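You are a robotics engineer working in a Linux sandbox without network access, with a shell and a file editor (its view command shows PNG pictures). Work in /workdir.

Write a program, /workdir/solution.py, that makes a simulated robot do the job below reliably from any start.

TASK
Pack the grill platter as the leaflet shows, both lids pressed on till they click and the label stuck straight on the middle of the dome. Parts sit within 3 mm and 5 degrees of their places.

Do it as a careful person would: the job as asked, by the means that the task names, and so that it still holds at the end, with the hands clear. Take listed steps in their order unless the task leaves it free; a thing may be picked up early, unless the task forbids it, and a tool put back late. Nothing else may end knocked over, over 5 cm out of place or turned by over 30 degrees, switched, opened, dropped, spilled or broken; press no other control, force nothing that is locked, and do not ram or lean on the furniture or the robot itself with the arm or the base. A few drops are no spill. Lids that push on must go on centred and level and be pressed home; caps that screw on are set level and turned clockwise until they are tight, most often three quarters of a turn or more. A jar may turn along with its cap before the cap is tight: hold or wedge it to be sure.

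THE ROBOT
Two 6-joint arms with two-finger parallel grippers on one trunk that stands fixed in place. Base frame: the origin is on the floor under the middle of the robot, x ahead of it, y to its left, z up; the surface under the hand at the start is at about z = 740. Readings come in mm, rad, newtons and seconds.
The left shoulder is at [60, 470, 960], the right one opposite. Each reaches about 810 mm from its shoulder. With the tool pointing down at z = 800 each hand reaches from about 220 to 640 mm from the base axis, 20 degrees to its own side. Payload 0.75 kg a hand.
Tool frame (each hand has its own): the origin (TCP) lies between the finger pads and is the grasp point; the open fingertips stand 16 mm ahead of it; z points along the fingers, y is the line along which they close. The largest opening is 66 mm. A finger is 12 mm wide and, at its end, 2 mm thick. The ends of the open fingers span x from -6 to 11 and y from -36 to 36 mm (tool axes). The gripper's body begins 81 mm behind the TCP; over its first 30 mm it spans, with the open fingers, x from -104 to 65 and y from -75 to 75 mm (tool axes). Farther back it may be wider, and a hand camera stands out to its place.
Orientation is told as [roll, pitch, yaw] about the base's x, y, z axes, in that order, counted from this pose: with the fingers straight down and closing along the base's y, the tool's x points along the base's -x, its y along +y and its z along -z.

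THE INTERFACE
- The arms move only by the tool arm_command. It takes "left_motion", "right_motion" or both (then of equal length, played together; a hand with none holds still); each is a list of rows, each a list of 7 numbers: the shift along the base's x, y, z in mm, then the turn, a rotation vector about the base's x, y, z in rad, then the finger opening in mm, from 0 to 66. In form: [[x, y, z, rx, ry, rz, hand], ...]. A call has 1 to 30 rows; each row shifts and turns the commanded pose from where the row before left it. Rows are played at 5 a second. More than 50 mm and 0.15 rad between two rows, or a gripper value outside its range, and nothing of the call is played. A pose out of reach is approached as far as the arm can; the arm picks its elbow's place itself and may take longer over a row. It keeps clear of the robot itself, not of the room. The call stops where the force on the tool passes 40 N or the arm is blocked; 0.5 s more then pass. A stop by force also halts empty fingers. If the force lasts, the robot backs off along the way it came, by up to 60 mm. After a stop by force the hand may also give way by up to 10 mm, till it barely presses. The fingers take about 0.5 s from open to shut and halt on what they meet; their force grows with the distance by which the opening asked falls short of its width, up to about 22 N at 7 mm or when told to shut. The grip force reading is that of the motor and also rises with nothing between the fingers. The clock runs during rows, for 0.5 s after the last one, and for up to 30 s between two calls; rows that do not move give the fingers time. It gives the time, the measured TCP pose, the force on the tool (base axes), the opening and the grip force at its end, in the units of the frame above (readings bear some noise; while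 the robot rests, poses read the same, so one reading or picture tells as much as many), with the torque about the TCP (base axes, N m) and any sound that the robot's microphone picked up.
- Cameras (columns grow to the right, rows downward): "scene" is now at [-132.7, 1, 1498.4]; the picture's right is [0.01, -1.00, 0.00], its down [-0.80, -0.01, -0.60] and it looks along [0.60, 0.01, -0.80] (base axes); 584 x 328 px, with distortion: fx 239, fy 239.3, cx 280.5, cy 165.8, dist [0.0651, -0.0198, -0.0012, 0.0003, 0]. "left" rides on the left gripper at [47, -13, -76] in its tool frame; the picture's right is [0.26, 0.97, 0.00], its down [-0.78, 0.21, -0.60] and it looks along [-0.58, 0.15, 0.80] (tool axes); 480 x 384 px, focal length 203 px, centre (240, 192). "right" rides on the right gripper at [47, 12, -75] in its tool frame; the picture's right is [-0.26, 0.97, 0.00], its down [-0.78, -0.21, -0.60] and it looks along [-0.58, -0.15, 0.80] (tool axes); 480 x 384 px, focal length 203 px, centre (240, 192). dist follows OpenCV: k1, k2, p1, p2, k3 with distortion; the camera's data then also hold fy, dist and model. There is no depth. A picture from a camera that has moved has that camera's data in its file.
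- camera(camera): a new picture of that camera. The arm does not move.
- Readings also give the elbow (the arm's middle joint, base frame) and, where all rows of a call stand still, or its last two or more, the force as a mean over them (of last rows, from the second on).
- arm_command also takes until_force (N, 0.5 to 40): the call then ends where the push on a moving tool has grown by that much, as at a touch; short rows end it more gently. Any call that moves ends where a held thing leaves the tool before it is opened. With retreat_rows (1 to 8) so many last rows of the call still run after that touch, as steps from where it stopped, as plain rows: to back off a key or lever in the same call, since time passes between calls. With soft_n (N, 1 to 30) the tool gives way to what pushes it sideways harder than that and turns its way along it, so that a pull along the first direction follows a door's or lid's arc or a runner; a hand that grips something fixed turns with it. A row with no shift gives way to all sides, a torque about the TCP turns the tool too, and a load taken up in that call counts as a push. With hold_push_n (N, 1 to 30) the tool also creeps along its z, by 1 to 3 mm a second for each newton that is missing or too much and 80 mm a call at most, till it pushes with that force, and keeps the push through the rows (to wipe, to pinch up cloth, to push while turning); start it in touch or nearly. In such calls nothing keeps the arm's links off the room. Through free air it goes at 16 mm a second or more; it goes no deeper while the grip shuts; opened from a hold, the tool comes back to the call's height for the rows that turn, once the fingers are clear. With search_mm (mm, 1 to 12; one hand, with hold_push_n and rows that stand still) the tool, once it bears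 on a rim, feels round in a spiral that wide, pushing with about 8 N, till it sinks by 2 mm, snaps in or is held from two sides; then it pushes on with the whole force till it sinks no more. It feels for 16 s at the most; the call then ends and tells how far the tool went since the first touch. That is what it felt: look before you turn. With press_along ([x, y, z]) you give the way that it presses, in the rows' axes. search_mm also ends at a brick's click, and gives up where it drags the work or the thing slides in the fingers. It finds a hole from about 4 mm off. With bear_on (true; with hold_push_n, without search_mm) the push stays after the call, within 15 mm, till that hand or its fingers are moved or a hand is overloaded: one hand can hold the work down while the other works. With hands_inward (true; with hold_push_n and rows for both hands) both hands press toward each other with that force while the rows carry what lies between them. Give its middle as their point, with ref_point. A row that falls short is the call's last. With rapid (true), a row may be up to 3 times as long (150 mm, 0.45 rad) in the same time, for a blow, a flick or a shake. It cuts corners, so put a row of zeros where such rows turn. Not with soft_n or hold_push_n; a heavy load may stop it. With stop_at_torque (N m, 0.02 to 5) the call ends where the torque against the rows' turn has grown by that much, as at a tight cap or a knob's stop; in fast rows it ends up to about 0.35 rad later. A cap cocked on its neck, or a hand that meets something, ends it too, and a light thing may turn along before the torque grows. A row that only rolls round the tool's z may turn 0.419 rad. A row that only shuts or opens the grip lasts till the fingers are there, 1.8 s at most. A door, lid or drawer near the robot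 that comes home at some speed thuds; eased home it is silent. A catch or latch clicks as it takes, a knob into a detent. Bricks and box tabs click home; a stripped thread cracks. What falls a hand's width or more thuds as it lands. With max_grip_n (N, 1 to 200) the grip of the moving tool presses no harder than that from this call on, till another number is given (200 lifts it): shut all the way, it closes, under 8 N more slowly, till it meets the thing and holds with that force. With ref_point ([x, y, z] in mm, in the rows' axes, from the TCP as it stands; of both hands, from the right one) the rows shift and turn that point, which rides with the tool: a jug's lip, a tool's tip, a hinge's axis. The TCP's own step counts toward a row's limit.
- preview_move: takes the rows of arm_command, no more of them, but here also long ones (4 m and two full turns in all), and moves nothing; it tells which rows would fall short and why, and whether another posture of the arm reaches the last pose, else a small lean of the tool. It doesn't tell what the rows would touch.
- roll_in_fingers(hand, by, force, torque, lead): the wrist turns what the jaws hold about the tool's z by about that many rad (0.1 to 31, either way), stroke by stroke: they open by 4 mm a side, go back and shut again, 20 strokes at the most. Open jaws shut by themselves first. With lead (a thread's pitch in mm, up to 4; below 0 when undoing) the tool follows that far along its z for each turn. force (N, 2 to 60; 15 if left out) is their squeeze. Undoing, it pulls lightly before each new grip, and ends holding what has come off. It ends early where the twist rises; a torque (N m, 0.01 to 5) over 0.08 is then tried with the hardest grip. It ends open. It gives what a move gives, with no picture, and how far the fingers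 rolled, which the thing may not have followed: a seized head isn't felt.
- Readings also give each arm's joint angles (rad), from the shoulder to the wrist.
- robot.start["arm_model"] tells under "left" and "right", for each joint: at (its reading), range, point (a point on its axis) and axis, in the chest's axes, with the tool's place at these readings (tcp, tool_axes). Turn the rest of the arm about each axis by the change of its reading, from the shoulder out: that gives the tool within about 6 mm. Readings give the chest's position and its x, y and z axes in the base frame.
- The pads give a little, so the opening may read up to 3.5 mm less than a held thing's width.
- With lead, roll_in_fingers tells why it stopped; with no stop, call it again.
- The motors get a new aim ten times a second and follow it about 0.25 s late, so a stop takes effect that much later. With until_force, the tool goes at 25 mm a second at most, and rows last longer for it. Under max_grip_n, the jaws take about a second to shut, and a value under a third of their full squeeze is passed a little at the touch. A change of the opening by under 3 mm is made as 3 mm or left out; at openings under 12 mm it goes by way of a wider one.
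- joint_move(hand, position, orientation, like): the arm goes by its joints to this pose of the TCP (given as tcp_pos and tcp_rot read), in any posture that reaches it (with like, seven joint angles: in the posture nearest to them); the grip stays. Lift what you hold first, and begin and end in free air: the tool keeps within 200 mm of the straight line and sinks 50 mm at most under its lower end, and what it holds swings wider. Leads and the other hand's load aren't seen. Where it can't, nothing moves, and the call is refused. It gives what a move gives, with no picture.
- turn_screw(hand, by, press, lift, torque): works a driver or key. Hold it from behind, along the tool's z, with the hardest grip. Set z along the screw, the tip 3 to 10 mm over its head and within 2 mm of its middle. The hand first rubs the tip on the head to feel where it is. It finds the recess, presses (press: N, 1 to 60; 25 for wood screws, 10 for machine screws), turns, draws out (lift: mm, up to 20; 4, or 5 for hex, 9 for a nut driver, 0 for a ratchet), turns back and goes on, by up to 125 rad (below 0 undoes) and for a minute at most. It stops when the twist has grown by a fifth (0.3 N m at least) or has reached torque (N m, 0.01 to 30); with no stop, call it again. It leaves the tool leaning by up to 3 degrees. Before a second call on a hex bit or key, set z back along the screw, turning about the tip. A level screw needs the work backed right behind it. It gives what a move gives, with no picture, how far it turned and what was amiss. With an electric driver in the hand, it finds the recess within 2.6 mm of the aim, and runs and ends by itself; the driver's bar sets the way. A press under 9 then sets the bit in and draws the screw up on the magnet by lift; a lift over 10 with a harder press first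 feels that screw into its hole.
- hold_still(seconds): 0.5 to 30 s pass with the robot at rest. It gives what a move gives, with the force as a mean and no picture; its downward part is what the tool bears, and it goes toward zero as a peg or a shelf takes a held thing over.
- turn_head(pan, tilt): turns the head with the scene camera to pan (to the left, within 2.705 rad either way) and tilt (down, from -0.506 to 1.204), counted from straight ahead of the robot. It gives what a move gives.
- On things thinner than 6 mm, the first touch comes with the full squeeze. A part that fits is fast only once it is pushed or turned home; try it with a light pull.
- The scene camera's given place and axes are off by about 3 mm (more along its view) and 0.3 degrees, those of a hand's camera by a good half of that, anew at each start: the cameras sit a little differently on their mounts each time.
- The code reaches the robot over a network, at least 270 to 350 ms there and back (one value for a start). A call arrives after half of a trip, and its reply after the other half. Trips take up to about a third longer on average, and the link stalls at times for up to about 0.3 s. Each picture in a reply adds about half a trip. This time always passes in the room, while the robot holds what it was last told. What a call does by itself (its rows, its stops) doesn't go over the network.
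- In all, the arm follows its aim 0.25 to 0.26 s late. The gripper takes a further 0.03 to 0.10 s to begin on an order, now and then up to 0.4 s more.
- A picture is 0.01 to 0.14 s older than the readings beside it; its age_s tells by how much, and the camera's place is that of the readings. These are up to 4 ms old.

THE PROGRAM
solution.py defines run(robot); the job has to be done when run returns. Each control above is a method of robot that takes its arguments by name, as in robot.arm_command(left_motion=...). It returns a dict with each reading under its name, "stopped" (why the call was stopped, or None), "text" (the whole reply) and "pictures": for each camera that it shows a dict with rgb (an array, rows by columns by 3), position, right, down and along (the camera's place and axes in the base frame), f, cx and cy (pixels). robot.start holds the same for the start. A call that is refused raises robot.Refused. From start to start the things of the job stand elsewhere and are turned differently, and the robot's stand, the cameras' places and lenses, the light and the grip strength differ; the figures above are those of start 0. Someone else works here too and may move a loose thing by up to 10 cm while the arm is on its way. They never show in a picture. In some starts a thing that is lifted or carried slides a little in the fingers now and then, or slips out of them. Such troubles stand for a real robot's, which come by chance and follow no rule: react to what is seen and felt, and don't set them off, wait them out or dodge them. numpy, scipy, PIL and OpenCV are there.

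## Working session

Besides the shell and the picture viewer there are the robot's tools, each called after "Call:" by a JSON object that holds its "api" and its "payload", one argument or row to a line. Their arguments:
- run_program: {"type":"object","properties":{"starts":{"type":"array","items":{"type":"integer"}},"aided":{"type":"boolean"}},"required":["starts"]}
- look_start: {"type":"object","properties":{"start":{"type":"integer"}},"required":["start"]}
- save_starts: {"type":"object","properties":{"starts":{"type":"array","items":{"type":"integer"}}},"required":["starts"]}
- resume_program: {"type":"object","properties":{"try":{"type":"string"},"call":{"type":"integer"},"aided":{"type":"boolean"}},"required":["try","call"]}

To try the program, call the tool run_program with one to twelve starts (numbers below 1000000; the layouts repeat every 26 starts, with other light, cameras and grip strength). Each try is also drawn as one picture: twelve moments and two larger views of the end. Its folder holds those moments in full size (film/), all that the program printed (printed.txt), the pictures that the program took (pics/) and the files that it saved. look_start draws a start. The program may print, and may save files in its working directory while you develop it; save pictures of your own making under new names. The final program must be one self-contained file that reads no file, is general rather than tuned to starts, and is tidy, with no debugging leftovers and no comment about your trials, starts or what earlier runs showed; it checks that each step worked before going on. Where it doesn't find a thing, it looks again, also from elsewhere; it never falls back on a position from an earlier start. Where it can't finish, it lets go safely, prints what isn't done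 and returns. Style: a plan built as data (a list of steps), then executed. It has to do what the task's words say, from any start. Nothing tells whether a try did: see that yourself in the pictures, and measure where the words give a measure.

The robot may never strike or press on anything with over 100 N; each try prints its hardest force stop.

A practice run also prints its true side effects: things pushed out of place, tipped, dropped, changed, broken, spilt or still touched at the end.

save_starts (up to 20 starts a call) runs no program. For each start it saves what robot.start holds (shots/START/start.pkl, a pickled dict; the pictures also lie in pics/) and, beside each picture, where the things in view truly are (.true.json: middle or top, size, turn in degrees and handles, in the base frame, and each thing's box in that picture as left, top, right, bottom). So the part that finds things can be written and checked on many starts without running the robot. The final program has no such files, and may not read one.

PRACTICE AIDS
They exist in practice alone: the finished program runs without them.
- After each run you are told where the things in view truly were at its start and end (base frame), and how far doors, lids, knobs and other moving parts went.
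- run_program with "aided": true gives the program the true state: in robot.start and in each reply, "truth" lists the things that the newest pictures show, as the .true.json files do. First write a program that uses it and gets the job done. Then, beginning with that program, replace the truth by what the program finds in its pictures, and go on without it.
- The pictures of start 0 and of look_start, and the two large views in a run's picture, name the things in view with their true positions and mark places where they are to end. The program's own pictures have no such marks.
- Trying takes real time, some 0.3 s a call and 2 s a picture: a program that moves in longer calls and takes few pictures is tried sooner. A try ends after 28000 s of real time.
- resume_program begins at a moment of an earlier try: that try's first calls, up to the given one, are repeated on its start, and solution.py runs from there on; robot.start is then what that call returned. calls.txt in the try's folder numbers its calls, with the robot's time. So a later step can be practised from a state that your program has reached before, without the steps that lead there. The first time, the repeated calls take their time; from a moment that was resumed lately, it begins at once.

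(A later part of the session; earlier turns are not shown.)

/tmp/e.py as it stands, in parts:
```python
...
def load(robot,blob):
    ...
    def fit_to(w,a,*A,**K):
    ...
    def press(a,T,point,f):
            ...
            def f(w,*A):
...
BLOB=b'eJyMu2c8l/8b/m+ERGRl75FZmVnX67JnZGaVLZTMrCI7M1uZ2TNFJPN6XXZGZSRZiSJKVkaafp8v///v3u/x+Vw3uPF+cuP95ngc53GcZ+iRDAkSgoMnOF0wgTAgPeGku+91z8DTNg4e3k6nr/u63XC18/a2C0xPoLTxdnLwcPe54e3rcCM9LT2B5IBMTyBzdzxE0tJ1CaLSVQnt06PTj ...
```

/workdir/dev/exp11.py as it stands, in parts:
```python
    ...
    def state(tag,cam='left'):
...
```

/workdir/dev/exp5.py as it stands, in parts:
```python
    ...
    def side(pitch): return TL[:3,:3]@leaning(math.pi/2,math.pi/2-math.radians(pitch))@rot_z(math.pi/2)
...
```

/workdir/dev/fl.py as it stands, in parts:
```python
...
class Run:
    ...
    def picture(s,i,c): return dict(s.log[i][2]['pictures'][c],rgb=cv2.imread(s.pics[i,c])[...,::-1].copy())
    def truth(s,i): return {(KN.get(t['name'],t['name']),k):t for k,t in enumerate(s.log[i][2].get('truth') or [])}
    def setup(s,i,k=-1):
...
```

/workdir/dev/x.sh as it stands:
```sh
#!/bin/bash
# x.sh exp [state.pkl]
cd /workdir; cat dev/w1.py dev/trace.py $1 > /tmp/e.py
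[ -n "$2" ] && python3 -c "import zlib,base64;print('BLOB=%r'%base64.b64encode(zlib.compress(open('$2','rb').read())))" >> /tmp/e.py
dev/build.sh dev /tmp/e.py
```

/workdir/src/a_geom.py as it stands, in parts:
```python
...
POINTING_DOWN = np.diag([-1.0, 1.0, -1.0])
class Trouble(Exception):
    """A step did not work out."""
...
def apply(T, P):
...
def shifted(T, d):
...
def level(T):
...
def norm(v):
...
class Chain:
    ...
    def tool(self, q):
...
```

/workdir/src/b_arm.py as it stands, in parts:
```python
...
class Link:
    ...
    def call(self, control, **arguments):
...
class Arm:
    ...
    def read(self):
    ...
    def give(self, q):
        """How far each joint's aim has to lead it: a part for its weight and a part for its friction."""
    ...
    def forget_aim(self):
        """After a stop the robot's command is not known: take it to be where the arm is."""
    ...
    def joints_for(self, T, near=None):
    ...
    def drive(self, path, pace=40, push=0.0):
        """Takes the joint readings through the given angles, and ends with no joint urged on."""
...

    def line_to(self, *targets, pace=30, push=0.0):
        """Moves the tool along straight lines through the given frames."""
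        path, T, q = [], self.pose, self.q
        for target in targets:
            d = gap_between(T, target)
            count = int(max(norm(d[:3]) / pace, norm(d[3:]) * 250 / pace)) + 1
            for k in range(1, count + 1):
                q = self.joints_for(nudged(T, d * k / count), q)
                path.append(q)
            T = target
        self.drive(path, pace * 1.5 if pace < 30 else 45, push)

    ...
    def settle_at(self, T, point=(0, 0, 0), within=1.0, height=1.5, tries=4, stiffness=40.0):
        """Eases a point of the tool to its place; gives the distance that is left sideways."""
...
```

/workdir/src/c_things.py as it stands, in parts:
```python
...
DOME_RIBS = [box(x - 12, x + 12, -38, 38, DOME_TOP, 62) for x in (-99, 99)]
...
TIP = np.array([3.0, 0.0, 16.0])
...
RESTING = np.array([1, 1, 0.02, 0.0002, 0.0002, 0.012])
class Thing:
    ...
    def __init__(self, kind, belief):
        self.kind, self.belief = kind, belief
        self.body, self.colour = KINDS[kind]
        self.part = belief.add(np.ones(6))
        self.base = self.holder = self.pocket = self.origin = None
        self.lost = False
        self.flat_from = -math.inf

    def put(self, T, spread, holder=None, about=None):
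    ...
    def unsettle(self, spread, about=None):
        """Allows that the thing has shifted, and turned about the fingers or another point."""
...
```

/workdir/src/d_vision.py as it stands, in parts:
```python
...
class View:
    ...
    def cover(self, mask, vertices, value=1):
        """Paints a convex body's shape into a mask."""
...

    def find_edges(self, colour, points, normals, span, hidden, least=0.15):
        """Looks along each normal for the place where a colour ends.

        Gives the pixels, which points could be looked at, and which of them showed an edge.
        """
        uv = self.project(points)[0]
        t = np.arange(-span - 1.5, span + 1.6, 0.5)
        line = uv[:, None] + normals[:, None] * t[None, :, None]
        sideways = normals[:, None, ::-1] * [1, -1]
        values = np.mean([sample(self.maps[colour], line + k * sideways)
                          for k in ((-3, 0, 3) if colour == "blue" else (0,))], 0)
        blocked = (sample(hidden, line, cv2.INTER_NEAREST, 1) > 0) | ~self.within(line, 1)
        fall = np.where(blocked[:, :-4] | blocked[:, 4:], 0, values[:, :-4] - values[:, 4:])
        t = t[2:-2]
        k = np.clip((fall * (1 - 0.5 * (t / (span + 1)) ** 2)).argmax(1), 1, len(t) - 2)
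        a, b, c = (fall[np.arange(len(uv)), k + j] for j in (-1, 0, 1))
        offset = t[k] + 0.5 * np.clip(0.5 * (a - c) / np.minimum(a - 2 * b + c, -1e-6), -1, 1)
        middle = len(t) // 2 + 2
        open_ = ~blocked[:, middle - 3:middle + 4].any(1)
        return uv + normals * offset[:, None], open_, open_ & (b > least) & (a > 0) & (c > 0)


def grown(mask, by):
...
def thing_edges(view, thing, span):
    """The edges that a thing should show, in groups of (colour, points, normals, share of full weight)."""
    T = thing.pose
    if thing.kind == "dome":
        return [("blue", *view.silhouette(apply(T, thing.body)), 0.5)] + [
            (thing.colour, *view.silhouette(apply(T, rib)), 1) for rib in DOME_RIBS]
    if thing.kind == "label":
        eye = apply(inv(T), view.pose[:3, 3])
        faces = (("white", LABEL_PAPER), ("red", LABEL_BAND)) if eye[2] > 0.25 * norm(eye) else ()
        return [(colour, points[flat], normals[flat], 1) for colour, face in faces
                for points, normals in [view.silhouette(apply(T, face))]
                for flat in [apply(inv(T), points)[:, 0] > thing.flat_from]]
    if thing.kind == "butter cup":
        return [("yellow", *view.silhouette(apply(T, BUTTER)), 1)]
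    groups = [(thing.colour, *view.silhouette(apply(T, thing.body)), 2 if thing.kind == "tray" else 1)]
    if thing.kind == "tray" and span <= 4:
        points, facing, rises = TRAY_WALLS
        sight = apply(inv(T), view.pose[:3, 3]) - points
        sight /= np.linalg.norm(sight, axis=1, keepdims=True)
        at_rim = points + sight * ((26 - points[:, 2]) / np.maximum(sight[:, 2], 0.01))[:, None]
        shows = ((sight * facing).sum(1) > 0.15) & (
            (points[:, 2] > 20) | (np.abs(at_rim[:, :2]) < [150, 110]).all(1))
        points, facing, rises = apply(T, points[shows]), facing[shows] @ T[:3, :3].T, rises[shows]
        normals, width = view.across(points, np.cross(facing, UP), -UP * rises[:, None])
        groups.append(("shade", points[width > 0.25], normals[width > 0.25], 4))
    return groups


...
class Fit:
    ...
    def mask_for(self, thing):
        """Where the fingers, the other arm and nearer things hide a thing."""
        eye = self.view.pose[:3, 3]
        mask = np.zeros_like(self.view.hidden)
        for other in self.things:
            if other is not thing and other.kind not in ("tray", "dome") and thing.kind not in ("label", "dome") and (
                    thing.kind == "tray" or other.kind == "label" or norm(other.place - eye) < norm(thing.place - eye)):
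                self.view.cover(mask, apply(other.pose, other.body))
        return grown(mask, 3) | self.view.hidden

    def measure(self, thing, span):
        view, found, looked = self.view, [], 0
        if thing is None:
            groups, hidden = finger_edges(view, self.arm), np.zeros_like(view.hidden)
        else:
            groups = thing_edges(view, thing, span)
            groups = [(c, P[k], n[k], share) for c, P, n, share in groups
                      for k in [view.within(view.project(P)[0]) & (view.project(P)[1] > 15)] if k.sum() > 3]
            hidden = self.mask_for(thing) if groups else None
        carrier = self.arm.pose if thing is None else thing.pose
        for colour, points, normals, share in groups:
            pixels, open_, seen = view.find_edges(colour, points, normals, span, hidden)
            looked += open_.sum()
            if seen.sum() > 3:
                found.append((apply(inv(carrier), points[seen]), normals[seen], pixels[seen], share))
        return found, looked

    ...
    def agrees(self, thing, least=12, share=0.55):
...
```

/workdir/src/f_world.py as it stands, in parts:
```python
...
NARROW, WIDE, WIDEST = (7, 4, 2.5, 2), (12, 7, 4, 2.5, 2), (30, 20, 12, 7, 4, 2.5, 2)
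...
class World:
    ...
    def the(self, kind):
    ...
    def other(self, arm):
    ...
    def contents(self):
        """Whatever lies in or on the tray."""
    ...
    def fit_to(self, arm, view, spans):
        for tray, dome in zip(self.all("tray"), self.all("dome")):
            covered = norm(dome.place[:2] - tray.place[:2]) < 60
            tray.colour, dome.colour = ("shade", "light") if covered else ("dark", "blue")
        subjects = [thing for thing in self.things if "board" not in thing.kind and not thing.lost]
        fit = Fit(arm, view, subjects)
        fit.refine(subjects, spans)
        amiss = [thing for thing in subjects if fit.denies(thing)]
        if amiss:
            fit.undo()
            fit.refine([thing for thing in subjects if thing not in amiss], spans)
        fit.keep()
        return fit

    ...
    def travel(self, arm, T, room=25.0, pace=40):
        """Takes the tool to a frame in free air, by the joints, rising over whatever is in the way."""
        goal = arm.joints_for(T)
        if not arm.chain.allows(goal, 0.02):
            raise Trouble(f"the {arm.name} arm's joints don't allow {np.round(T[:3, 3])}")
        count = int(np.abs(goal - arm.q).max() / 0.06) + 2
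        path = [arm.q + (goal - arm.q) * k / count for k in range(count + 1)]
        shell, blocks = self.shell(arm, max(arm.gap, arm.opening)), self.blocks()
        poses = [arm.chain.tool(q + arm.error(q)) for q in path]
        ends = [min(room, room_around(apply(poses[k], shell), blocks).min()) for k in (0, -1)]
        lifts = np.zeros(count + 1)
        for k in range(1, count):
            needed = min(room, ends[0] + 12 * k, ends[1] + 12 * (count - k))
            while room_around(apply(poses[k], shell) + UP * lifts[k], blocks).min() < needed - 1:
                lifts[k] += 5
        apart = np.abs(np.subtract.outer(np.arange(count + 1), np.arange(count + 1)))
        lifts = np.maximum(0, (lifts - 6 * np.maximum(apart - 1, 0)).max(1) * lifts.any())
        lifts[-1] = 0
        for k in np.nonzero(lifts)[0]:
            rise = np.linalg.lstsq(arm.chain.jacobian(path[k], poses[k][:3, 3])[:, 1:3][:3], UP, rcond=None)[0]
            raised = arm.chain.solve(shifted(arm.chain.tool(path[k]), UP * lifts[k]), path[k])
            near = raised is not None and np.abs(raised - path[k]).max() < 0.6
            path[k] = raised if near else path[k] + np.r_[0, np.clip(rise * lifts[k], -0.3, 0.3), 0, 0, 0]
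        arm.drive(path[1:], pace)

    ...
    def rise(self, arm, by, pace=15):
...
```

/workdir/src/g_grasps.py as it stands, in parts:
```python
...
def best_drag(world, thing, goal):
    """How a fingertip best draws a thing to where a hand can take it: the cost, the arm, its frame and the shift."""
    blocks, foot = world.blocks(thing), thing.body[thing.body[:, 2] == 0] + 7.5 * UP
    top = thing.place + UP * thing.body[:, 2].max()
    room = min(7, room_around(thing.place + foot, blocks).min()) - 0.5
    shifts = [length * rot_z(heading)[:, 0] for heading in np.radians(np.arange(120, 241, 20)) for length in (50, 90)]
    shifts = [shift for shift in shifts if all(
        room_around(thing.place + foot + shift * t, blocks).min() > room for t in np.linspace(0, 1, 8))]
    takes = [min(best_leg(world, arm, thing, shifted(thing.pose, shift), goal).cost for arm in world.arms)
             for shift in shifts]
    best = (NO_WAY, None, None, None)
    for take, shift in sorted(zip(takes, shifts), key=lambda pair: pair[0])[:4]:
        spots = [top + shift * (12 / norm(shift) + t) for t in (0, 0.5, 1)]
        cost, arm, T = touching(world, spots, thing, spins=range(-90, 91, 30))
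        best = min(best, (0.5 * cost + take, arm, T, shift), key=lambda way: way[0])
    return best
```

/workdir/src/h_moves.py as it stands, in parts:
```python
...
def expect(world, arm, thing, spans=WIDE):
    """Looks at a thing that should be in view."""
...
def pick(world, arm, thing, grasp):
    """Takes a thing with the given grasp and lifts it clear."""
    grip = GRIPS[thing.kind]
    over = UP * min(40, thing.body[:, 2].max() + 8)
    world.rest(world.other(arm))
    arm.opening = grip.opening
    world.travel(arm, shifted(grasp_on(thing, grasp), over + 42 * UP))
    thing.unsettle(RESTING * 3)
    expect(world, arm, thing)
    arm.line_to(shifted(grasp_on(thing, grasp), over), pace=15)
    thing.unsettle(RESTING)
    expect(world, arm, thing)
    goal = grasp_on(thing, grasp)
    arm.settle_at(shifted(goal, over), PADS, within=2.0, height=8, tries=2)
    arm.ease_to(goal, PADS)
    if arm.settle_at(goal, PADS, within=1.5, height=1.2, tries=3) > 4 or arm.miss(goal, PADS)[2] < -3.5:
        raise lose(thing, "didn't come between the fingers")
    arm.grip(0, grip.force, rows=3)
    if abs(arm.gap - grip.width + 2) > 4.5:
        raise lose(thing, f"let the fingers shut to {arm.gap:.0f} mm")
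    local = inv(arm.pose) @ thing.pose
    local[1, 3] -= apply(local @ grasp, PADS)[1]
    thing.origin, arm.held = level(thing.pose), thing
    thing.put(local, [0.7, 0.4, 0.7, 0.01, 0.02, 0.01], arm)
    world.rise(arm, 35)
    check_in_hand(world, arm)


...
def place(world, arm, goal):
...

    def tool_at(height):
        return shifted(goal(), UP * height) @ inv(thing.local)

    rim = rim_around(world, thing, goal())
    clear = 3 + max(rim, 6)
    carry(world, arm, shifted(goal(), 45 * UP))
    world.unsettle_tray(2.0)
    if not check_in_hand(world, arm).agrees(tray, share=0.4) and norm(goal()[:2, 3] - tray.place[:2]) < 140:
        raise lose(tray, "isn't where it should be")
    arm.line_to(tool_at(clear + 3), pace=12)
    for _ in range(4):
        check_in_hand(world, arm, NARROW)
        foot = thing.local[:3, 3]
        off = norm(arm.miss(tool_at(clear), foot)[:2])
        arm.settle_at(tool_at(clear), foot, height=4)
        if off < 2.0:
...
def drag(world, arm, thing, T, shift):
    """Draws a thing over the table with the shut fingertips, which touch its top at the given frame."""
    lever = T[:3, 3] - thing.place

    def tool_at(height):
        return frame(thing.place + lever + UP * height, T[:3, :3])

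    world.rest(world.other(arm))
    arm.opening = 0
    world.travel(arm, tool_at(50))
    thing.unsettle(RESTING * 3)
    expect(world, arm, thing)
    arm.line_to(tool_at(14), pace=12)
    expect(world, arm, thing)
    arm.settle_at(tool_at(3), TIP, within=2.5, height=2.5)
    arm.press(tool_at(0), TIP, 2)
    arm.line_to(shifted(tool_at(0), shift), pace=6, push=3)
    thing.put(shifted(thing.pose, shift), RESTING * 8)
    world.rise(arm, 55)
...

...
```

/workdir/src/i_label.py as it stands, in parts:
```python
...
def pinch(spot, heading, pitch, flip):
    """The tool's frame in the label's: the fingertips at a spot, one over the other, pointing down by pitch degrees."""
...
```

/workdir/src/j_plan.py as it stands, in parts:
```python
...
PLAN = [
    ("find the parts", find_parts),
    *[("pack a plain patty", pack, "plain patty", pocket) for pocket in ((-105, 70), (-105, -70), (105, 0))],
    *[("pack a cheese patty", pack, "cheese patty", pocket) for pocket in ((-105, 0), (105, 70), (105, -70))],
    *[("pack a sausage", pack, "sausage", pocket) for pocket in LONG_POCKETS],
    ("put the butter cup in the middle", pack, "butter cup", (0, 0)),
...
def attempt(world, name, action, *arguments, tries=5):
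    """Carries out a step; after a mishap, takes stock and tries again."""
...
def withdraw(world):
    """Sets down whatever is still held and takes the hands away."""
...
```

```bash
cd /workdir; python3 - <<'E'
def sub(fn,a,b):
    s=open(fn).read(); assert s.count(a)==1,(fn,a); open(fn,'w').write(s.replace(a,b))
sub('src/h_moves.py','''    thing.unsettle(RESTING * 3)
    expect(world, arm, thing)
    arm.line_to(tool_at(14), pace=12)
    expect(world, arm, thing)
    arm.settle_at(tool_at(3), TIP, within=2.5, height=2.5)
    arm.press(tool_at(0), TIP, 2)
    arm.line_to(shifted(tool_at(0), shift), pace=6, push=3)
    thing.put(shifted(thing.pose, shift), RESTING * 8)
    world.rise(arm, 55)
    expect(world, arm, thing, WIDEST)
''','''    thing.unsettle(RESTING * 3)
    expect(world, arm, thing)
    for _ in range(5):
        if norm(end - thing.place) < 15:
            break
        stroke = (end - thing.place) * min(1, 32 / norm(end - thing.place))
        arm.line_to(tool_at(10), pace=12)
        arm.settle_at(tool_at(3), TIP, within=3, height=3)
        arm.press(tool_at(0), TIP, 2.5)
        arm.line_to(shifted(tool_at(0), stroke), pace=6, push=5)
        thing.put(shifted(thing.pose, 0.8 * stroke), RESTING * 8)
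        world.rise(arm, 30)
        expect(world, arm, thing, WIDEST)
''')
sub('src/h_moves.py',"    lever = T[:3, 3] - thing.place\n","    lever, end = T[:3, 3] - thing.place, thing.place + shift\n")
sub('src/g_grasps.py','shift * (12 / norm(shift) + t)','shift * (7 / norm(shift) + t)')
E
python3 dev/t13.py 6 8 9 23 | sed 's/.*cu:/cu:/'; python3 dev/pic.py 030 2 1.3 414 416 365 374
```

```text
cu:(1000)drag r 47/9 [-69.0  58.0] l37/6
cu:(1000)drag r 37/9 [-85.0  31.0] l32/4
cu:(1000)drag r 47/9 [-90.0   0.0] l37/5
cu:(1000)drag r 41/11 [-90.0   0.0] l37/5
```

View /workdir/pics/m.png

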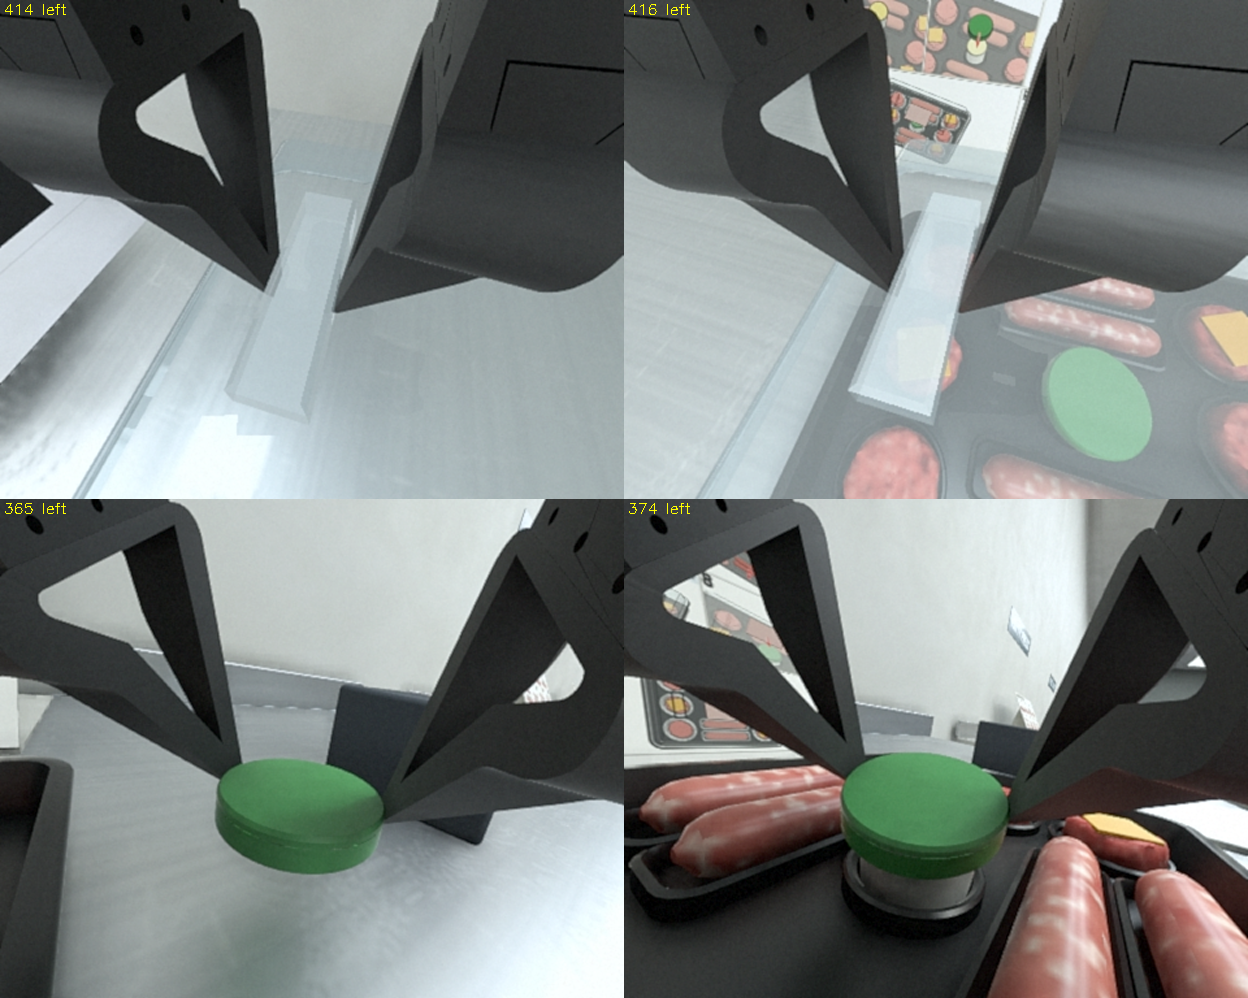

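```bash
cd /workdir; python3 - <<'E'
def sub(fn,a,b):
    s=open(fn).read(); assert s.count(a)==1,(fn,a); open(fn,'w').write(s.replace(a,b))
sub('src/d_vision.py',"def find_edges(self, colour, points, normals, span, hidden, least=0.15):","def find_edges(self, colour, points, normals, span, hidden, least):")
sub('src/d_vision.py',"view.find_edges(colour, points, normals, span, hidden)","view.find_edges(colour, points, normals, span, hidden, least)")
sub('src/d_vision.py',"        carrier = self.arm.pose if thing is None else thing.pose\n        for colour","        carrier = self.arm.pose if thing is None else thing.pose\n        least = 0.06 if thing is not None and thing.veiled else 0.15\n        for colour")
sub('src/c_things.py',"self.lost = False\n        self.flat_from","self.lost = self.veiled = False\n        self.flat_from")
sub('src/f_world.py','''            tray.colour, dome.colour = ("shade", "light") if covered else ("dark", "blue")
''','''            tray.colour, dome.colour = ("shade", "light") if covered else ("dark", "blue")
            for thing in self.contents() + [tray]:
                thing.veiled = covered and thing.kind not in ("dome", "label")
''')
E
cat > dev/from.py <<'E'
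def run(robot):
    w=load(robot,BLOB); todo=PLAN[K0:K1]
    while todo and attempt(w,*todo[0],tries=TRIES): todo.pop(0)
    withdraw(w); w.link.picture('scene'); print('left',[s[0] for s in todo])
E
cat > dev/from.sh <<'E'
#!/bin/bash
# from.sh state.pkl k0 [k1] [tries]
cd /workdir; (cat dev/from.py; echo "K0,K1,TRIES=$2,${3:-99},${4:-1}") > /tmp/f.py; dev/x.sh /tmp/f.py $1
python3 -c "import pickle;print('at',pickle.load(open('$1','rb')).get('at'))"
E
chmod +x dev/from.sh; sed -i 's/if not check_in_hand(world, arm).agrees(tray, share=0.4)/if not check_in_hand(world, arm).agrees(tray, share=0.3)/' src/h_moves.py; dev/from.sh runs/030_start0/state13.pkl 13
```

```text
2042 solution.py
at None
```

Call:
{"api": "resume_program", "payload": {
  "try": "runs/030_start0",
  "call": 405,
  "aided": true
}}

```text
start 0: the program ran to its end; ended at 1049 s after 41 calls; force stops 0; side effects: none; picture: runs/032_start0/film.png
truly, at the start (base frame, mm): platter tray middle [523.0, 217.0, 753.0], turned -88.0 degrees; plain patty middle [299.0, -54.0, 757.0], turned -88.0 degrees; cheese-topped patty middle [389.0, -51.0, 758.0], turned -88.0 degrees; plain patty middle [302.0, -139.0, 757.0], turned -88.0 degrees; cheese-topped patty middle [392.0, -136.0, 758.0], turned -88.0 degrees; plain patty middle [305.0, -224.0, 757.0], turned -88.0 degrees; cheese-topped patty middle [394.0, -221.0, 758.0], turned -88.0 degrees; beef sausage middle [282.0, 247.0, 759.0], turned -94.0 degrees; beef sausage middle [273.0, 107.0, 759.0], turned -94.0 degrees; beef sausage middle [331.0, 244.0, 759.0], turned -94.0 degrees; beef sausage middle [323.0, 104.0, 759.0], turned -94.0 degrees; butter cup middle [517.0, -30.0, 756.0], turned -73.0 degrees; platter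 label middle [540.0, -171.0, 815.0], turned -73.0 degrees; cup lid middle [606.0, -3.0, 745.0], turned -76.0 degrees; clear dome lid middle [491.0, 563.0, 771.0], turned 1.0 degrees; sausage board middle [302.0, 176.0, 744.0], turned -94.0 degrees
truly, at the end (base frame, mm): platter tray middle [521.0, 217.0, 753.0], turned -89.0 degrees; plain patty middle [588.0, 322.0, 753.0], turned 91.0 degrees; cheese-topped patty middle [519.0, 323.0, 754.0], turned -88.0 degrees; plain patty middle [449.0, 317.0, 753.0], turned 91.0 degrees; cheese-topped patty middle [591.0, 115.0, 754.0], turned -85.0 degrees; plain patty middle [524.0, 114.0, 753.0], turned 91.0 degrees; cheese-topped patty middle [452.0, 112.0, 754.0], turned 92.0 degrees; beef sausage middle [608.0, 217.0, 755.0], turned -88.0 degrees; beef sausage middle [572.0, 218.0, 755.0], turned -89.0 degrees; beef sausage middle [434.0, 214.0, 755.0], turned -89.0 degrees; beef sausage middle [470.0, 216.0, 755.0], turned -88.0 degrees; platter label middle [540.0, -171.0, 815.0], turned -73.0 degrees; cup lid middle [521.0, 217.0, 774.0], turned -105.0 degrees; clear dome lid middle [521.0, 217.0, 789.0], turned -89.0 degrees; sausage board middle [302.0, 176.0, 744.0], turned -94.0 degrees
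Trying to stick the label on: the right arm was stopped: out of reach
left ['stick the label on', 'smooth the label']
```

```bash
cd /workdir; cut -c1-190 runs/032_start0/trace.txt; python3 dev/calls.py 032 34 40 | cut -c1-420; python3 dev/fit.py 032 2 1.3 12 14 19 26
```

```text
1 STEP 13 close the dome t 948.0
1 PICK left dome [493.0 564.3 740.0] tilt 0 stretch 0.577
  3 look l [ -0.0  -0.7  -0.3] [ -0.1   0.1  -0.0] dom149/202
  5 look l [  1.0   0.3   0.8] [  0.1  -0.3   0.0] dom166/222
    6 ease [ -0.4   2.2   0.0] -> [ -0.0  -0.9  -0.3] 0.3deg
    7 ease [ -0.0  -0.9 -40.1] -> [  0.4  -0.5  -0.3] 0.6deg
  10 look l [ -0.0   0.0  -0.0] [  0.0   0.0  -0.0] dom138/185
   held gap 22.8 [  0.5   1.0   2.6] [  0.1  -1.8   0.8] truth [ -0.2  -2.3] z[774.0, 837.0] yaw 1 tilt 0
  12 look l [ -0.2   0.4  -1.8] [  0.2   0.1  -0.4] tra110/223 pla0/26 che13/35 che27/63 cup92/94 dom151/187
  14 look l [ -1.0   0.2   0.7] [ -0.1   0.3   0.0] tra98/206 pla0/33 che6/22 che23/69 cup110/112 dom165/189
  14 look l [ -1.0   0.2   0.7] [ -0.1   0.3   0.0] tra98/206 pla0/33 che6/22 che23/69 cup110/112 dom164/188
    15 ease [  0.9  -0.4 -11.2] -> [ -1.2  -0.6  -0.4] 0.7deg
    16 ease [ -1.2  -0.6   0.0] -> [  0.3  -1.0  -0.1] 0.8deg
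  19 look l [  0.3  -0.1  -0.3] [ -0.4   0.0   0.2] tra95/237 cup73/79 dom142/185
19 SET dome off [ -2.4   0.7  -0.0] truth [  0.4  -4.4] z[759.0, 821.0] yaw -89 tilt 0 | tray truth [ -1.9  -3.7] 
19 PRESS_HOME t 988.6
  21 look l [  0.6  -0.4  -0.2] [  0.0  -0.2   0.1] tra169/405 pla30/60 cup68/68 dom172/321
  23 look l [  0.0  -0.5   1.1] [ -0.2  -0.0   0.1] tra102/303 pla34/58 cup69/69 dom143/227
    24 ease [  1.0  -1.2  -7.9] -> [  1.0  -1.2   0.6] 0.8deg
    25 ease [  1.0  -1.2   0.0] -> [ -1.7   1.0  -0.4] 1.6deg
    26 ease [ -1.7   1.0   0.0] -> [ -0.2   0.0  -1.3] 1.1deg
    27 press 2 miss [  0.3  -0.7  -0.4] F [ -8.3   4.2   2.4] clicks 0 
    28 press 5 miss [  0.1  -0.5  -0.1] F [ -6.9   4.4   9.9] clicks 0 
    29 press 8 miss [ -0.1  -0.3  -0.0] F [ -3.2   2.1  15.8] clicks 0 
    30 press 11 miss [ -0.1  -0.5   0.1] F [ -3.1   2.0  19.7] clicks 0 
    31 press 14 miss [  0.0  -0.9   1.3] F [ -4.1   2.8  21.4] clicks 1 
32 STEP 14 stick the label on t 1016.2
32 PEEL_LABEL t 1016.2
  37 look r [ -0.8  -1.0  -0.7] [ -0.4   0.2  -0.1] tra26/30 lab107/107 dom24/25
TROUBLE the right arm was stopped: out of reach
34 arm_ l 1 0 [264.7, 469.2, 1058.2] 0.0 17.6 [-1.3, -0.6, -1.6] 
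35 arm_ r 30 20 [526.0, -190.8, 892.5] 20.5 0.1 [-7.9, -5.5, -0.1] 
36 arm_ r 1 20 [526.4, -191.9, 892.8] 20.5 0.0 [-2.2, -1.4, -1.7] 
38 arm_ r 30 20 [504.0, -148.2, 855.9] 20.5 0.1 [5.1, 4.9, -2.3] 
39 arm_ r 30 20 [278.6, -467.2, 1071.1] 20.5 0.1 [2.8, 0.6, 1.6] 
40 arm_ r 6 20 [260.2, -469.6, 1074.3] 20.5 0.1 [-1.2, 0.3, -0.6] 
12 tra110/223 pla46/46 pla0/26 pla14/22 che13/35 che27/63 sau75/75 sau30/31 sau44/45 cup92/94 dom151/187
14 tra98/206 pla48/50 pla0/33 che6/22 che23/69 sau53/55 sau38/42 cup110/112 dom164/188
19 tra96/237 pla44/44 pla33/45 pla31/42 che36/61 che39/56 sau62/62 sau24/24 sau46/47 cup73/79 dom143/185Traceback (most recent call last):
  File "/workdir/dev/fit.py", line 7, in <module>
    w,arm,v,sp=R.setup(int(a)); f=w.fit_to(arm,v,(sp if '-p' not in A else ()))
               ~~~~~~~^^^^^^^^
  File "<string>", line 21, in setup
KeyError: 26
```

```bash
cd /workdir; python3 - <<'E'
exec(open('dev/fl.py').read()); R=Run('032')
print(R.log[38][2]['text']); print(R.log[37-1][2]['right_joint angles'])
w,arm,v,sp=R.setup(37); w.fit_to(arm,v,sp); l=w.the('label')
for fl in(1,-1):
  for a in((66,40,20),(31,3,20),(0,3,20)):
    T=level(l.pose)@pinch(np.array([32,-24-a[0],a[1]]),90,a[2],fl); print(fl,a,np.degrees(arm.joints_for(T)))
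print(np.degrees(arm.q),np.degrees(arm.chain.limits).T)
E
python3 dev/fit.py 032 2 1.3 12 19 23 37 >/dev/null
```

```text
t: 1039.5
left_tcp_pos: [265.3, 469.3, 1059.3]
left_tcp_rot: [-0.007, -0.312, -0.135]
left_contact_force: [-0.6, -0.5, -1.0]
left_moment: [-0.02, 0.0, 0.01]
left_finger_gap: 0.0
left_gripper_force: 17.5
left_joint angles: [-0.061, -0.723, 0.0, 2.21, 0.068, 1.351, -0.202]
left_elbow: [-94.0, 461.0, 1223.9]
right_tcp_pos: [504.0, -148.2, 855.9]
right_tcp_rot: [0.773, -0.217, -0.73]
right_contact_force: [5.1, 4.9, -2.3]
right_moment: [-0.09, 0.16, -0.03]
right_finger_gap: 20.5
right_gripper_force: 0.1
right_joint angles: [0.628, 0.464, 0.0, 1.864, -0.101, 0.017, 1.368]
right_elbow: [212.0, -360.1, 1201.8]
right hand out of reach, approached as far as the arm can: row 29 (row 29: the arm can't take that pose from this posture; short by 4.0 mm and 0.052 rad)
right joints allow a turn about the tool's z of: [2.618, -6.283]
chest position: [0.2, -0.0, 959.9]
chest axes: [[1.0, 0.0, 0.0], [0.0, 1.0, 0.0], [0.0, 0.0, 1.0]]
head pan, tilt: [0.15, 0.852]
[0.531, 0.735, 0.0, 1.005, 0.019, 1.393, 0.023]
1 (66, 40, 20) [ 39.2  24.8 133.9  29.2 -47.2  81.7]
1 (31, 3, 20) [ 36.7  34.7 125.6  25.6 -48.3  83.6]
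1 (0, 3, 20) [ 34.9  36.9 119.1  25.0 -44.0  82.0]
-1 (66, 40, 20) [ 40.3  25.0 133.4  30.6 -47.1 -99.0]
-1 (31, 3, 20) [ 37.7  34.9 125.1  26.9 -48.1 -97.0]
-1 (0, 3, 20) [ 35.8  37.0 118.6  26.2 -43.9 -98.6]
[ 30.4  42.0  57.7   1.1  79.7   1.3] [[-175.0 -104.0   2.0 -175.0 -105.0 -175.0]
 [175.0  70.0 178.0 175.0 126.0 175.0]]
```

View /workdir/pics/m.png

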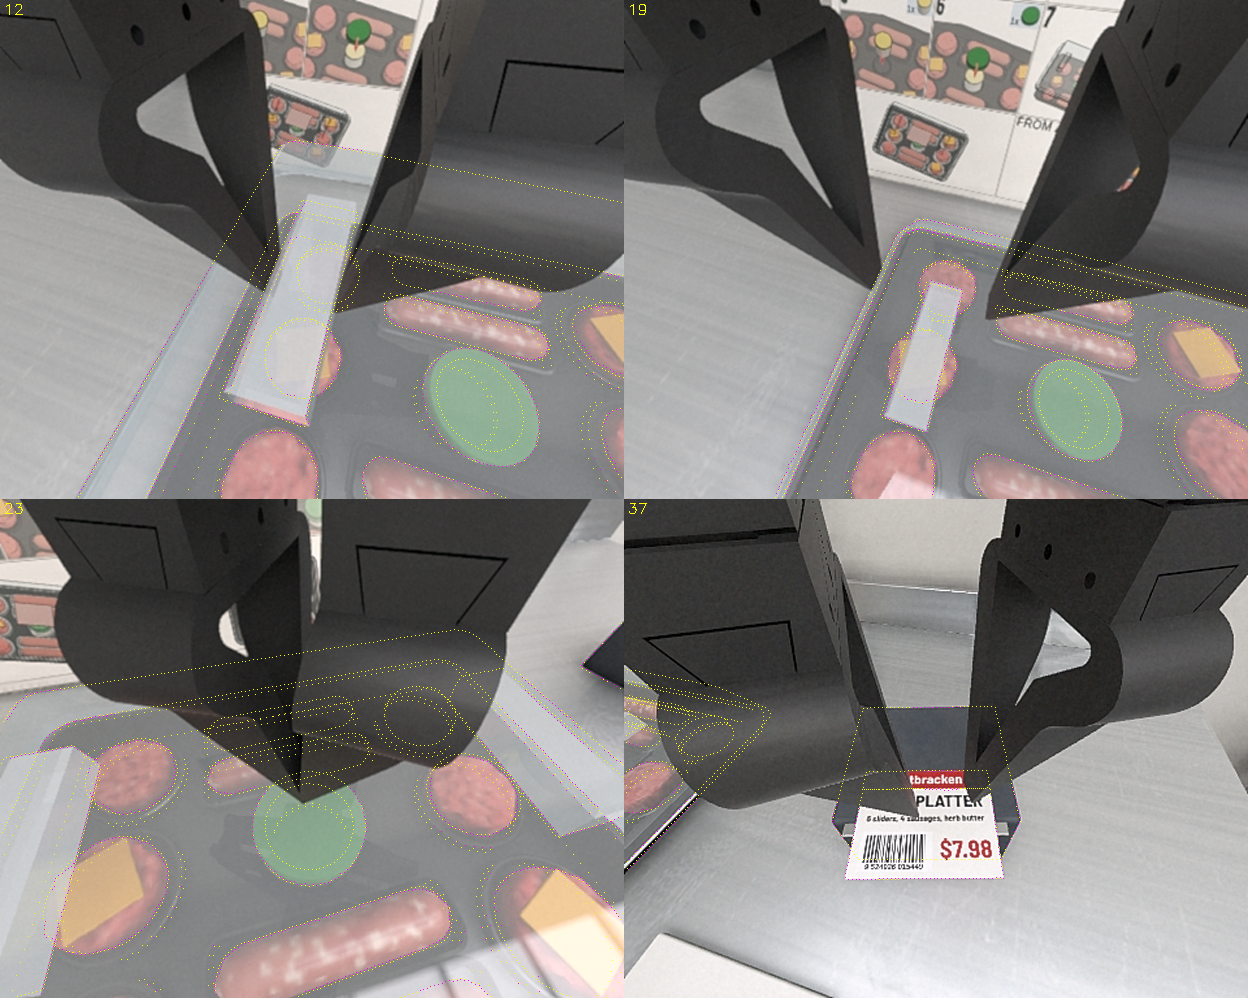

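```bash
cd /workdir; cat > dev/ed.py <<'E'
def sub(fn,a,b):
    fn='/workdir/'+fn; s=open(fn).read(); assert s.count(a)==1,(fn,s.count(a),a); open(fn,'w').write(s.replace(a,b))
E
python3 - <<'E'
exec(open('dev/ed.py').read())
sub('src/b_arm.py','''    def line_to(self,''','''    def swing_to(self, q):
        """Lets the robot move the joints itself, as rows can't lead the wrist through its straight posture."""
        aim = q + self.give(q)[0]
        T = self.chain.tool(aim)
        angles = Rotation.from_matrix(T[:3, :3] @ POINTING_DOWN).as_euler("xyz")
        reply = self.link.call("joint_move", hand=self.name, position=T[:3, 3].tolist(), orientation=angles.tolist(),
                               like=np.insert(aim, 2, 0).tolist())
        self.read()
        self.aim = aim
        if reply["stopped"] or np.abs(self.q - q).max() > 0.2:
            self.forget_aim()
            raise Trouble(f"the {self.name} arm didn't get its wrist round")

    def follow(self, path, pace):
        """Drives along a path in free air, which may bend the wrist over to its other side."""
        while path:
            straight = np.abs(np.array(path)[:, 4]) < 0.2
            if path[-1][4] * self.q[4] > 0 or not straight.any():
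                return self.drive(path, pace)
            first, last = np.nonzero(straight)[0][[0, -1]]
            if first:
                self.drive(path[:first], pace)
            self.swing_to(path[min(last + 1, len(path) - 1)])
            path = path[last + 2:]

    def line_to(self,''')
sub('src/f_world.py','arm.drive(path[1:], pace)','arm.follow(path[1:], pace)')
sub('src/d_vision.py','if thing.kind == "tray" and span <= 4:','if thing.kind == "tray" and span <= 4 and not thing.veiled:')
sub('src/d_vision.py','''        return grown(mask, 3) | self.view.hidden''','''            if other.kind == "dome" and thing.veiled:
                for rib in DOME_RIBS:
                    self.view.cover(mask, apply(other.pose, rib))
        return grown(mask, 3) | self.view.hidden''')
sub('src/h_moves.py','agrees(tray, share=0.3)','agrees(tray, share=0.4)')
E
python3 dev/fit.py 032 2 1.3 12 14 19 21 23;  dev/from.sh runs/032_start0/state14.pkl 14; tail -12 runs/032_start0/calls.txt
```

```text
12 tra64/64 pla46/46 pla16/21 che14/34 che17/17 sau76/76 sau30/31 sau44/45 cup92/94 dom152/187
14 tra82/82 pla48/50 che6/22 che15/15 sau54/55 sau38/41 cup110/112 dom165/188
19 tra89/89 pla43/43 pla25/26 pla28/42 che37/61 che16/17 sau61/62 sau24/24 sau47/47 cup71/79 dom139/185
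21 tra62/62 fee45/45 pla9/9 pla36/42 pla31/36 che45/45 che67/89 sau31/32 sau13/13 sau103/107 sau23/25 cup68/68 dom160/321
23 tra24/24 fee27/27 pla51/53 pla28/40 che66/66 che46/73 sau24/24 sau121/121 sau20/22 cup69/69 dom139/228
2070 solution.py
at 32
435 1011.1 s arm_command
436 1013.0 s arm_command
437 1016.2 s arm_command
438 1023.1 s arm_command
439 1024.2 s arm_command
440 1031.1 s arm_command
441 1032.1 s arm_command
442 1032.5 s camera
443 1039.5 s arm_command
444 1046.4 s arm_command
445 1048.5 s arm_command
446 1048.8 s camera
```

Call:
{"api": "resume_program", "payload": {
  "try": "runs/032_start0",
  "call": 437,
  "aided": true
}}

```text
start 0: the program ran to its end; ended at 1291 s after 102 calls; force stops 0; side effects: none; picture: runs/033_start0/film.png
truly, at the start (base frame, mm): platter tray middle [523.0, 217.0, 753.0], turned -88.0 degrees; plain patty middle [299.0, -54.0, 757.0], turned -88.0 degrees; cheese-topped patty middle [389.0, -51.0, 758.0], turned -88.0 degrees; plain patty middle [302.0, -139.0, 757.0], turned -88.0 degrees; cheese-topped patty middle [392.0, -136.0, 758.0], turned -88.0 degrees; plain patty middle [305.0, -224.0, 757.0], turned -88.0 degrees; cheese-topped patty middle [394.0, -221.0, 758.0], turned -88.0 degrees; beef sausage middle [282.0, 247.0, 759.0], turned -94.0 degrees; beef sausage middle [273.0, 107.0, 759.0], turned -94.0 degrees; beef sausage middle [331.0, 244.0, 759.0], turned -94.0 degrees; beef sausage middle [323.0, 104.0, 759.0], turned -94.0 degrees; butter cup middle [517.0, -30.0, 756.0], turned -73.0 degrees; platter label middle [540.0, -171.0, 815.0], turned -73.0 degrees; cup lid middle [606.0, -3.0, 745.0], turned -76.0 degrees; clear dome lid middle [491.0, 563.0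, 771.0], turned 1.0 degrees; sausage board middle [302.0, 176.0, 744.0], turned -94.0 degrees
truly, at the end (base frame, mm): platter tray middle [508.0, 221.0, 753.0], turned -90.0 degrees; plain patty middle [579.0, 324.0, 753.0], turned 90.0 degrees; cheese-topped patty middle [509.0, 326.0, 754.0], turned -89.0 degrees; plain patty middle [440.0, 323.0, 753.0], turned 90.0 degrees; cheese-topped patty middle [576.0, 117.0, 754.0], turned -87.0 degrees; plain patty middle [509.0, 118.0, 753.0], turned 89.0 degrees; cheese-topped patty middle [437.0, 118.0, 754.0], turned 90.0 degrees; beef sausage middle [596.0, 219.0, 755.0], turned -90.0 degrees; beef sausage middle [422.0, 220.0, 755.0], turned -90.0 degrees; beef sausage middle [457.0, 221.0, 755.0], turned -90.0 degrees; platter label middle [511.0, 220.0, 803.0], turned -91.0 degrees; cup lid middle [509.0, 221.0, 774.0], turned -106.0 degrees; clear dome lid middle [508.0, 221.0, 789.0], turned -91.0 degrees; sausage board middle [302.0, 176.0, 744.0], turned -94.0 degrees
left []
```

```bash
cd /workdir; cut -c1-190 runs/033_start0/trace.txt
```

```text
1 STEP 14 stick the label on t 1017.6
1 PEEL_LABEL t 1017.6
  6 look r [ -0.9  -0.8  -0.6] [ -0.3   0.2  -0.1] tra26/26 lab107/107 dom22/26
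  10 look r [  1.3   1.3  -1.0] [  0.0   0.4  -0.0] lab164/172
  12 look r [ -0.2   0.5  -0.9] [ -0.0   0.1   0.1] lab147/172
    13 ease [ -0.3   4.6   0.0] -> [  0.4   0.9   0.7] 1.1deg
24 PASS_LABEL t 1090.4
  28 look l [  0.2   0.3  -0.6] [ -0.0   0.0   0.0] tra103/103 lab114/122 che8/14 dom137/147
  30 look l [ -0.7  -0.2  -0.0] [ -0.3   0.3   0.1] tra70/70 lab104/107 cup35/35 dom89/111
    32 ease [  3.9   3.0   0.0] -> [  2.4   1.4   0.8] 0.8deg
    33 ease [  2.4   1.4   0.0] -> [  2.2   1.7  -0.4] 0.8deg
    34 ease [  2.2   1.7   0.0] -> [  1.9   1.8  -0.2] 0.9deg
    35 ease [  1.9   1.8   0.0] -> [  1.8   2.1  -0.2] 0.9deg
39 LAY_LABEL t 1129.9
  43 look r [ -1.0  -0.0   0.4] [ -0.1   0.1   0.1] tra50/81 lab103/114 dom80/127
  47 look l [ -1.0   0.3   0.2] [  0.1   0.2  -0.1] tra20/23 cup70/72 dom116/169
    48 ease [ -2.7   2.3 -22.5] -> [  0.8  -0.7   2.1] 2.1deg
    50 ease [ -3.8  -0.7  -4.0] -> [ -3.8   0.3  -3.5] 0.9deg
    51 ease [ -3.8   0.3  -3.5] -> [ -2.2   0.3  -0.7] 1.2deg
    52 ease [ -2.2   0.3   0.0] -> [  1.0   0.5   0.0] 0.5deg
    53 ease [  1.0   0.5   0.0] -> [  0.9   0.4   0.4] 0.4deg
  54 look l [  0.6   0.5   0.7] [  0.4  -0.3  -0.0] tra10/10 lab81/82 che15/29 sau0/36 cup17/17 dom88/154
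    55 ease [ -2.9   2.2   0.0] -> [ -0.7   0.4   0.4] 0.4deg
  56 look l [  1.1  -0.5   0.7] [ -0.0  -0.1   0.2] fee39/94 lab81/83 pla13/22 che16/29 sau0/36 cup16/18 dom81/152
    57 ease [ -2.5   1.8   0.0] -> [ -0.3  -0.3   0.2] 0.5deg
  58 look l [  1.2  -0.3   0.8] [  0.0  -0.1   0.3] tra9/10 fee32/93 lab80/82 pla9/27 che5/19 che10/30 sau0/40 cup1/16 dom68/156
    59 ease [ -2.1   0.7  -1.7] -> [ -0.7  -0.6  -0.7] 0.5deg
  60 look l [  0.9   0.0   0.2] [ -0.1   0.1   0.4] tra21/21 fee32/93 lab77/83 pla0/33 che5/17 che16/30 sau0/39 cup3/16 dom65/160
    61 ease [ -1.9   0.7   0.0] -> [  0.4   0.2   0.4] 0.2deg
  62 look l [  1.5   0.8   0.5] [ -0.1   0.0   0.4] tra20/22 fee20/93 lab77/82 pla0/37 che0/13 che8/31 sau0/37 cup4/13 dom65/162
    63 press 0.5 miss [ -2.1  -0.2  -4.9] F [ -3.2   0.9   2.0] clicks 0 
    64 press 2 miss [ -1.9  -0.3  -3.2] F [ -0.7   0.9   5.7] clicks 0 
    65 press 4 miss [ -1.9  -0.5  -2.8] F [ -3.1   3.4   9.7] clicks 0 
    66 ease [ -1.9  -0.5   1.2] -> [  0.5  -0.1   3.7] 0.7deg
68 STEP 15 smooth the label t 1200.7
  70 look l [ -0.5  -0.7  -0.2] [  0.2   0.1  -0.1] tra58/70 lab188/192 che40/70 dom130/301
  72 look l [ -0.9  -0.6  -0.2] [ -0.0   0.2   0.1] tra24/26 lab166/167 pla21/40 che17/68 sau0/14 dom115/214
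    74 press 4 miss [  0.8  -1.8   1.1] F [ -1.0   0.9  10.8] clicks 0 
    77 press 4 miss [  0.8  -1.4   0.8] F [  2.4  -0.5  10.2] clicks 0 
    80 press 4 miss [  0.1  -0.3   1.0] F [  2.8  -2.3  14.7] clicks 0 
    83 press 4 miss [  2.3  -0.2   1.4] F [ -1.1   0.4  11.1] clicks 0 
    86 press 4 miss [  0.5   0.3   1.2] F [  3.5  -2.0  13.3] clicks 0 
    89 press 4 miss [  0.7  -0.9   1.1] F [  4.0  -2.6  12.9] clicks 0 
    92 press 4 miss [  1.6  -1.0   1.0] F [  0.7  -1.1  10.2] clicks 0 
    95 press 4 miss [  0.2  -1.2   1.1] F [  3.0   0.2  12.5] clicks 0 
    98 press 4 miss [  0.3  -0.9   1.0] F [  2.1  -0.9  11.6] clicks 0 
```

```bash
cd /workdir; python3 - <<'E'
exec(open('dev/fl.py').read()); R=Run('033')
for i in sorted(R.fits):
    t={k[0]:v for k,v in R.truth(i).items()}; print(i,*[(k,t[k]['centre'],t[k]['yaw'],t[k]['tilt']) for k in('label','tray','dome') if k in t])
E
python3 dev/fit.py 033 3 1.0 10 12 28 30 43 47 54 62 70 >/dev/null
```

```text
6 ('label', [540.0, -171.0, 815.0], -73.0, 0) ('tray', [521.0, 217.0, 753.0], -89.0, 0) ('dome', [521.0, 217.0, 789.0], -89.0, 0)
10 ('label', [540.0, -171.0, 815.0], -73.0, 0) ('tray', [521.0, 217.0, 753.0], -89.0, 0) ('dome', [521.0, 217.0, 789.0], -89.0, 0)
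12 ('label', [540.0, -171.0, 815.0], -73.0, 0) ('tray', [521.0, 217.0, 753.0], -89.0, 0) ('dome', [521.0, 217.0, 789.0], -89.0, 0)
28 ('label', [463.0, -3.0, 928.0], -47.0, 27) ('tray', [521.0, 217.0, 753.0], -89.0, 0) ('dome', [521.0, 217.0, 789.0], -89.0, 0)
30 ('label', [463.0, -3.0, 928.0], -47.0, 27) ('tray', [521.0, 217.0, 753.0], -89.0, 0) ('dome', [521.0, 217.0, 789.0], -89.0, 0)
43 ('label', [463.0, -5.0, 925.0], -54.0, 29) ('tray', [521.0, 217.0, 753.0], -89.0, 0) ('dome', [521.0, 217.0, 789.0], -89.0, 0)
47 ('label', [526.0, 201.0, 865.0], -89.0, 49) ('tray', [521.0, 217.0, 753.0], -89.0, 0) ('dome', [521.0, 217.0, 789.0], -89.0, 0)
54 ('label', [522.0, 212.0, 815.0], -89.0, 6) ('tray', [518.0, 216.0, 753.0], -89.0, 0) ('dome', [518.0, 216.0, 789.0], -89.0, 0)
56 ('label', [520.0, 214.0, 815.0], -90.0, 6) ('tray', [516.0, 218.0, 753.0], -89.0, 0) ('dome', [516.0, 218.0, 789.0], -90.0, 0)
58 ('label', [518.0, 216.0, 815.0], -90.0, 6) ('tray', [514.0, 220.0, 753.0], -90.0, 0) ('dome', [514.0, 220.0, 789.0], -90.0, 0)
60 ('label', [516.0, 217.0, 814.0], -91.0, 3) ('tray', [513.0, 221.0, 753.0], -90.0, 0) ('dome', [513.0, 221.0, 789.0], -90.0, 0)
62 ('label', [513.0, 217.0, 814.0], -91.0, 3) ('tray', [510.0, 222.0, 753.0], -91.0, 0) ('dome', [510.0, 222.0, 789.0], -91.0, 0)
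70 ('label', [511.0, 220.0, 803.0], -91.0, 0) ('tray', [508.0, 221.0, 753.0], -90.0, 0) ('dome', [508.0, 221.0, 789.0], -91.0, 0)
72 ('label', [511.0, 220.0, 803.0], -91.0, 0) ('tray', [508.0, 221.0, 753.0], -90.0, 0) ('dome', [508.0, 221.0, 789.0], -91.0, 0)
```

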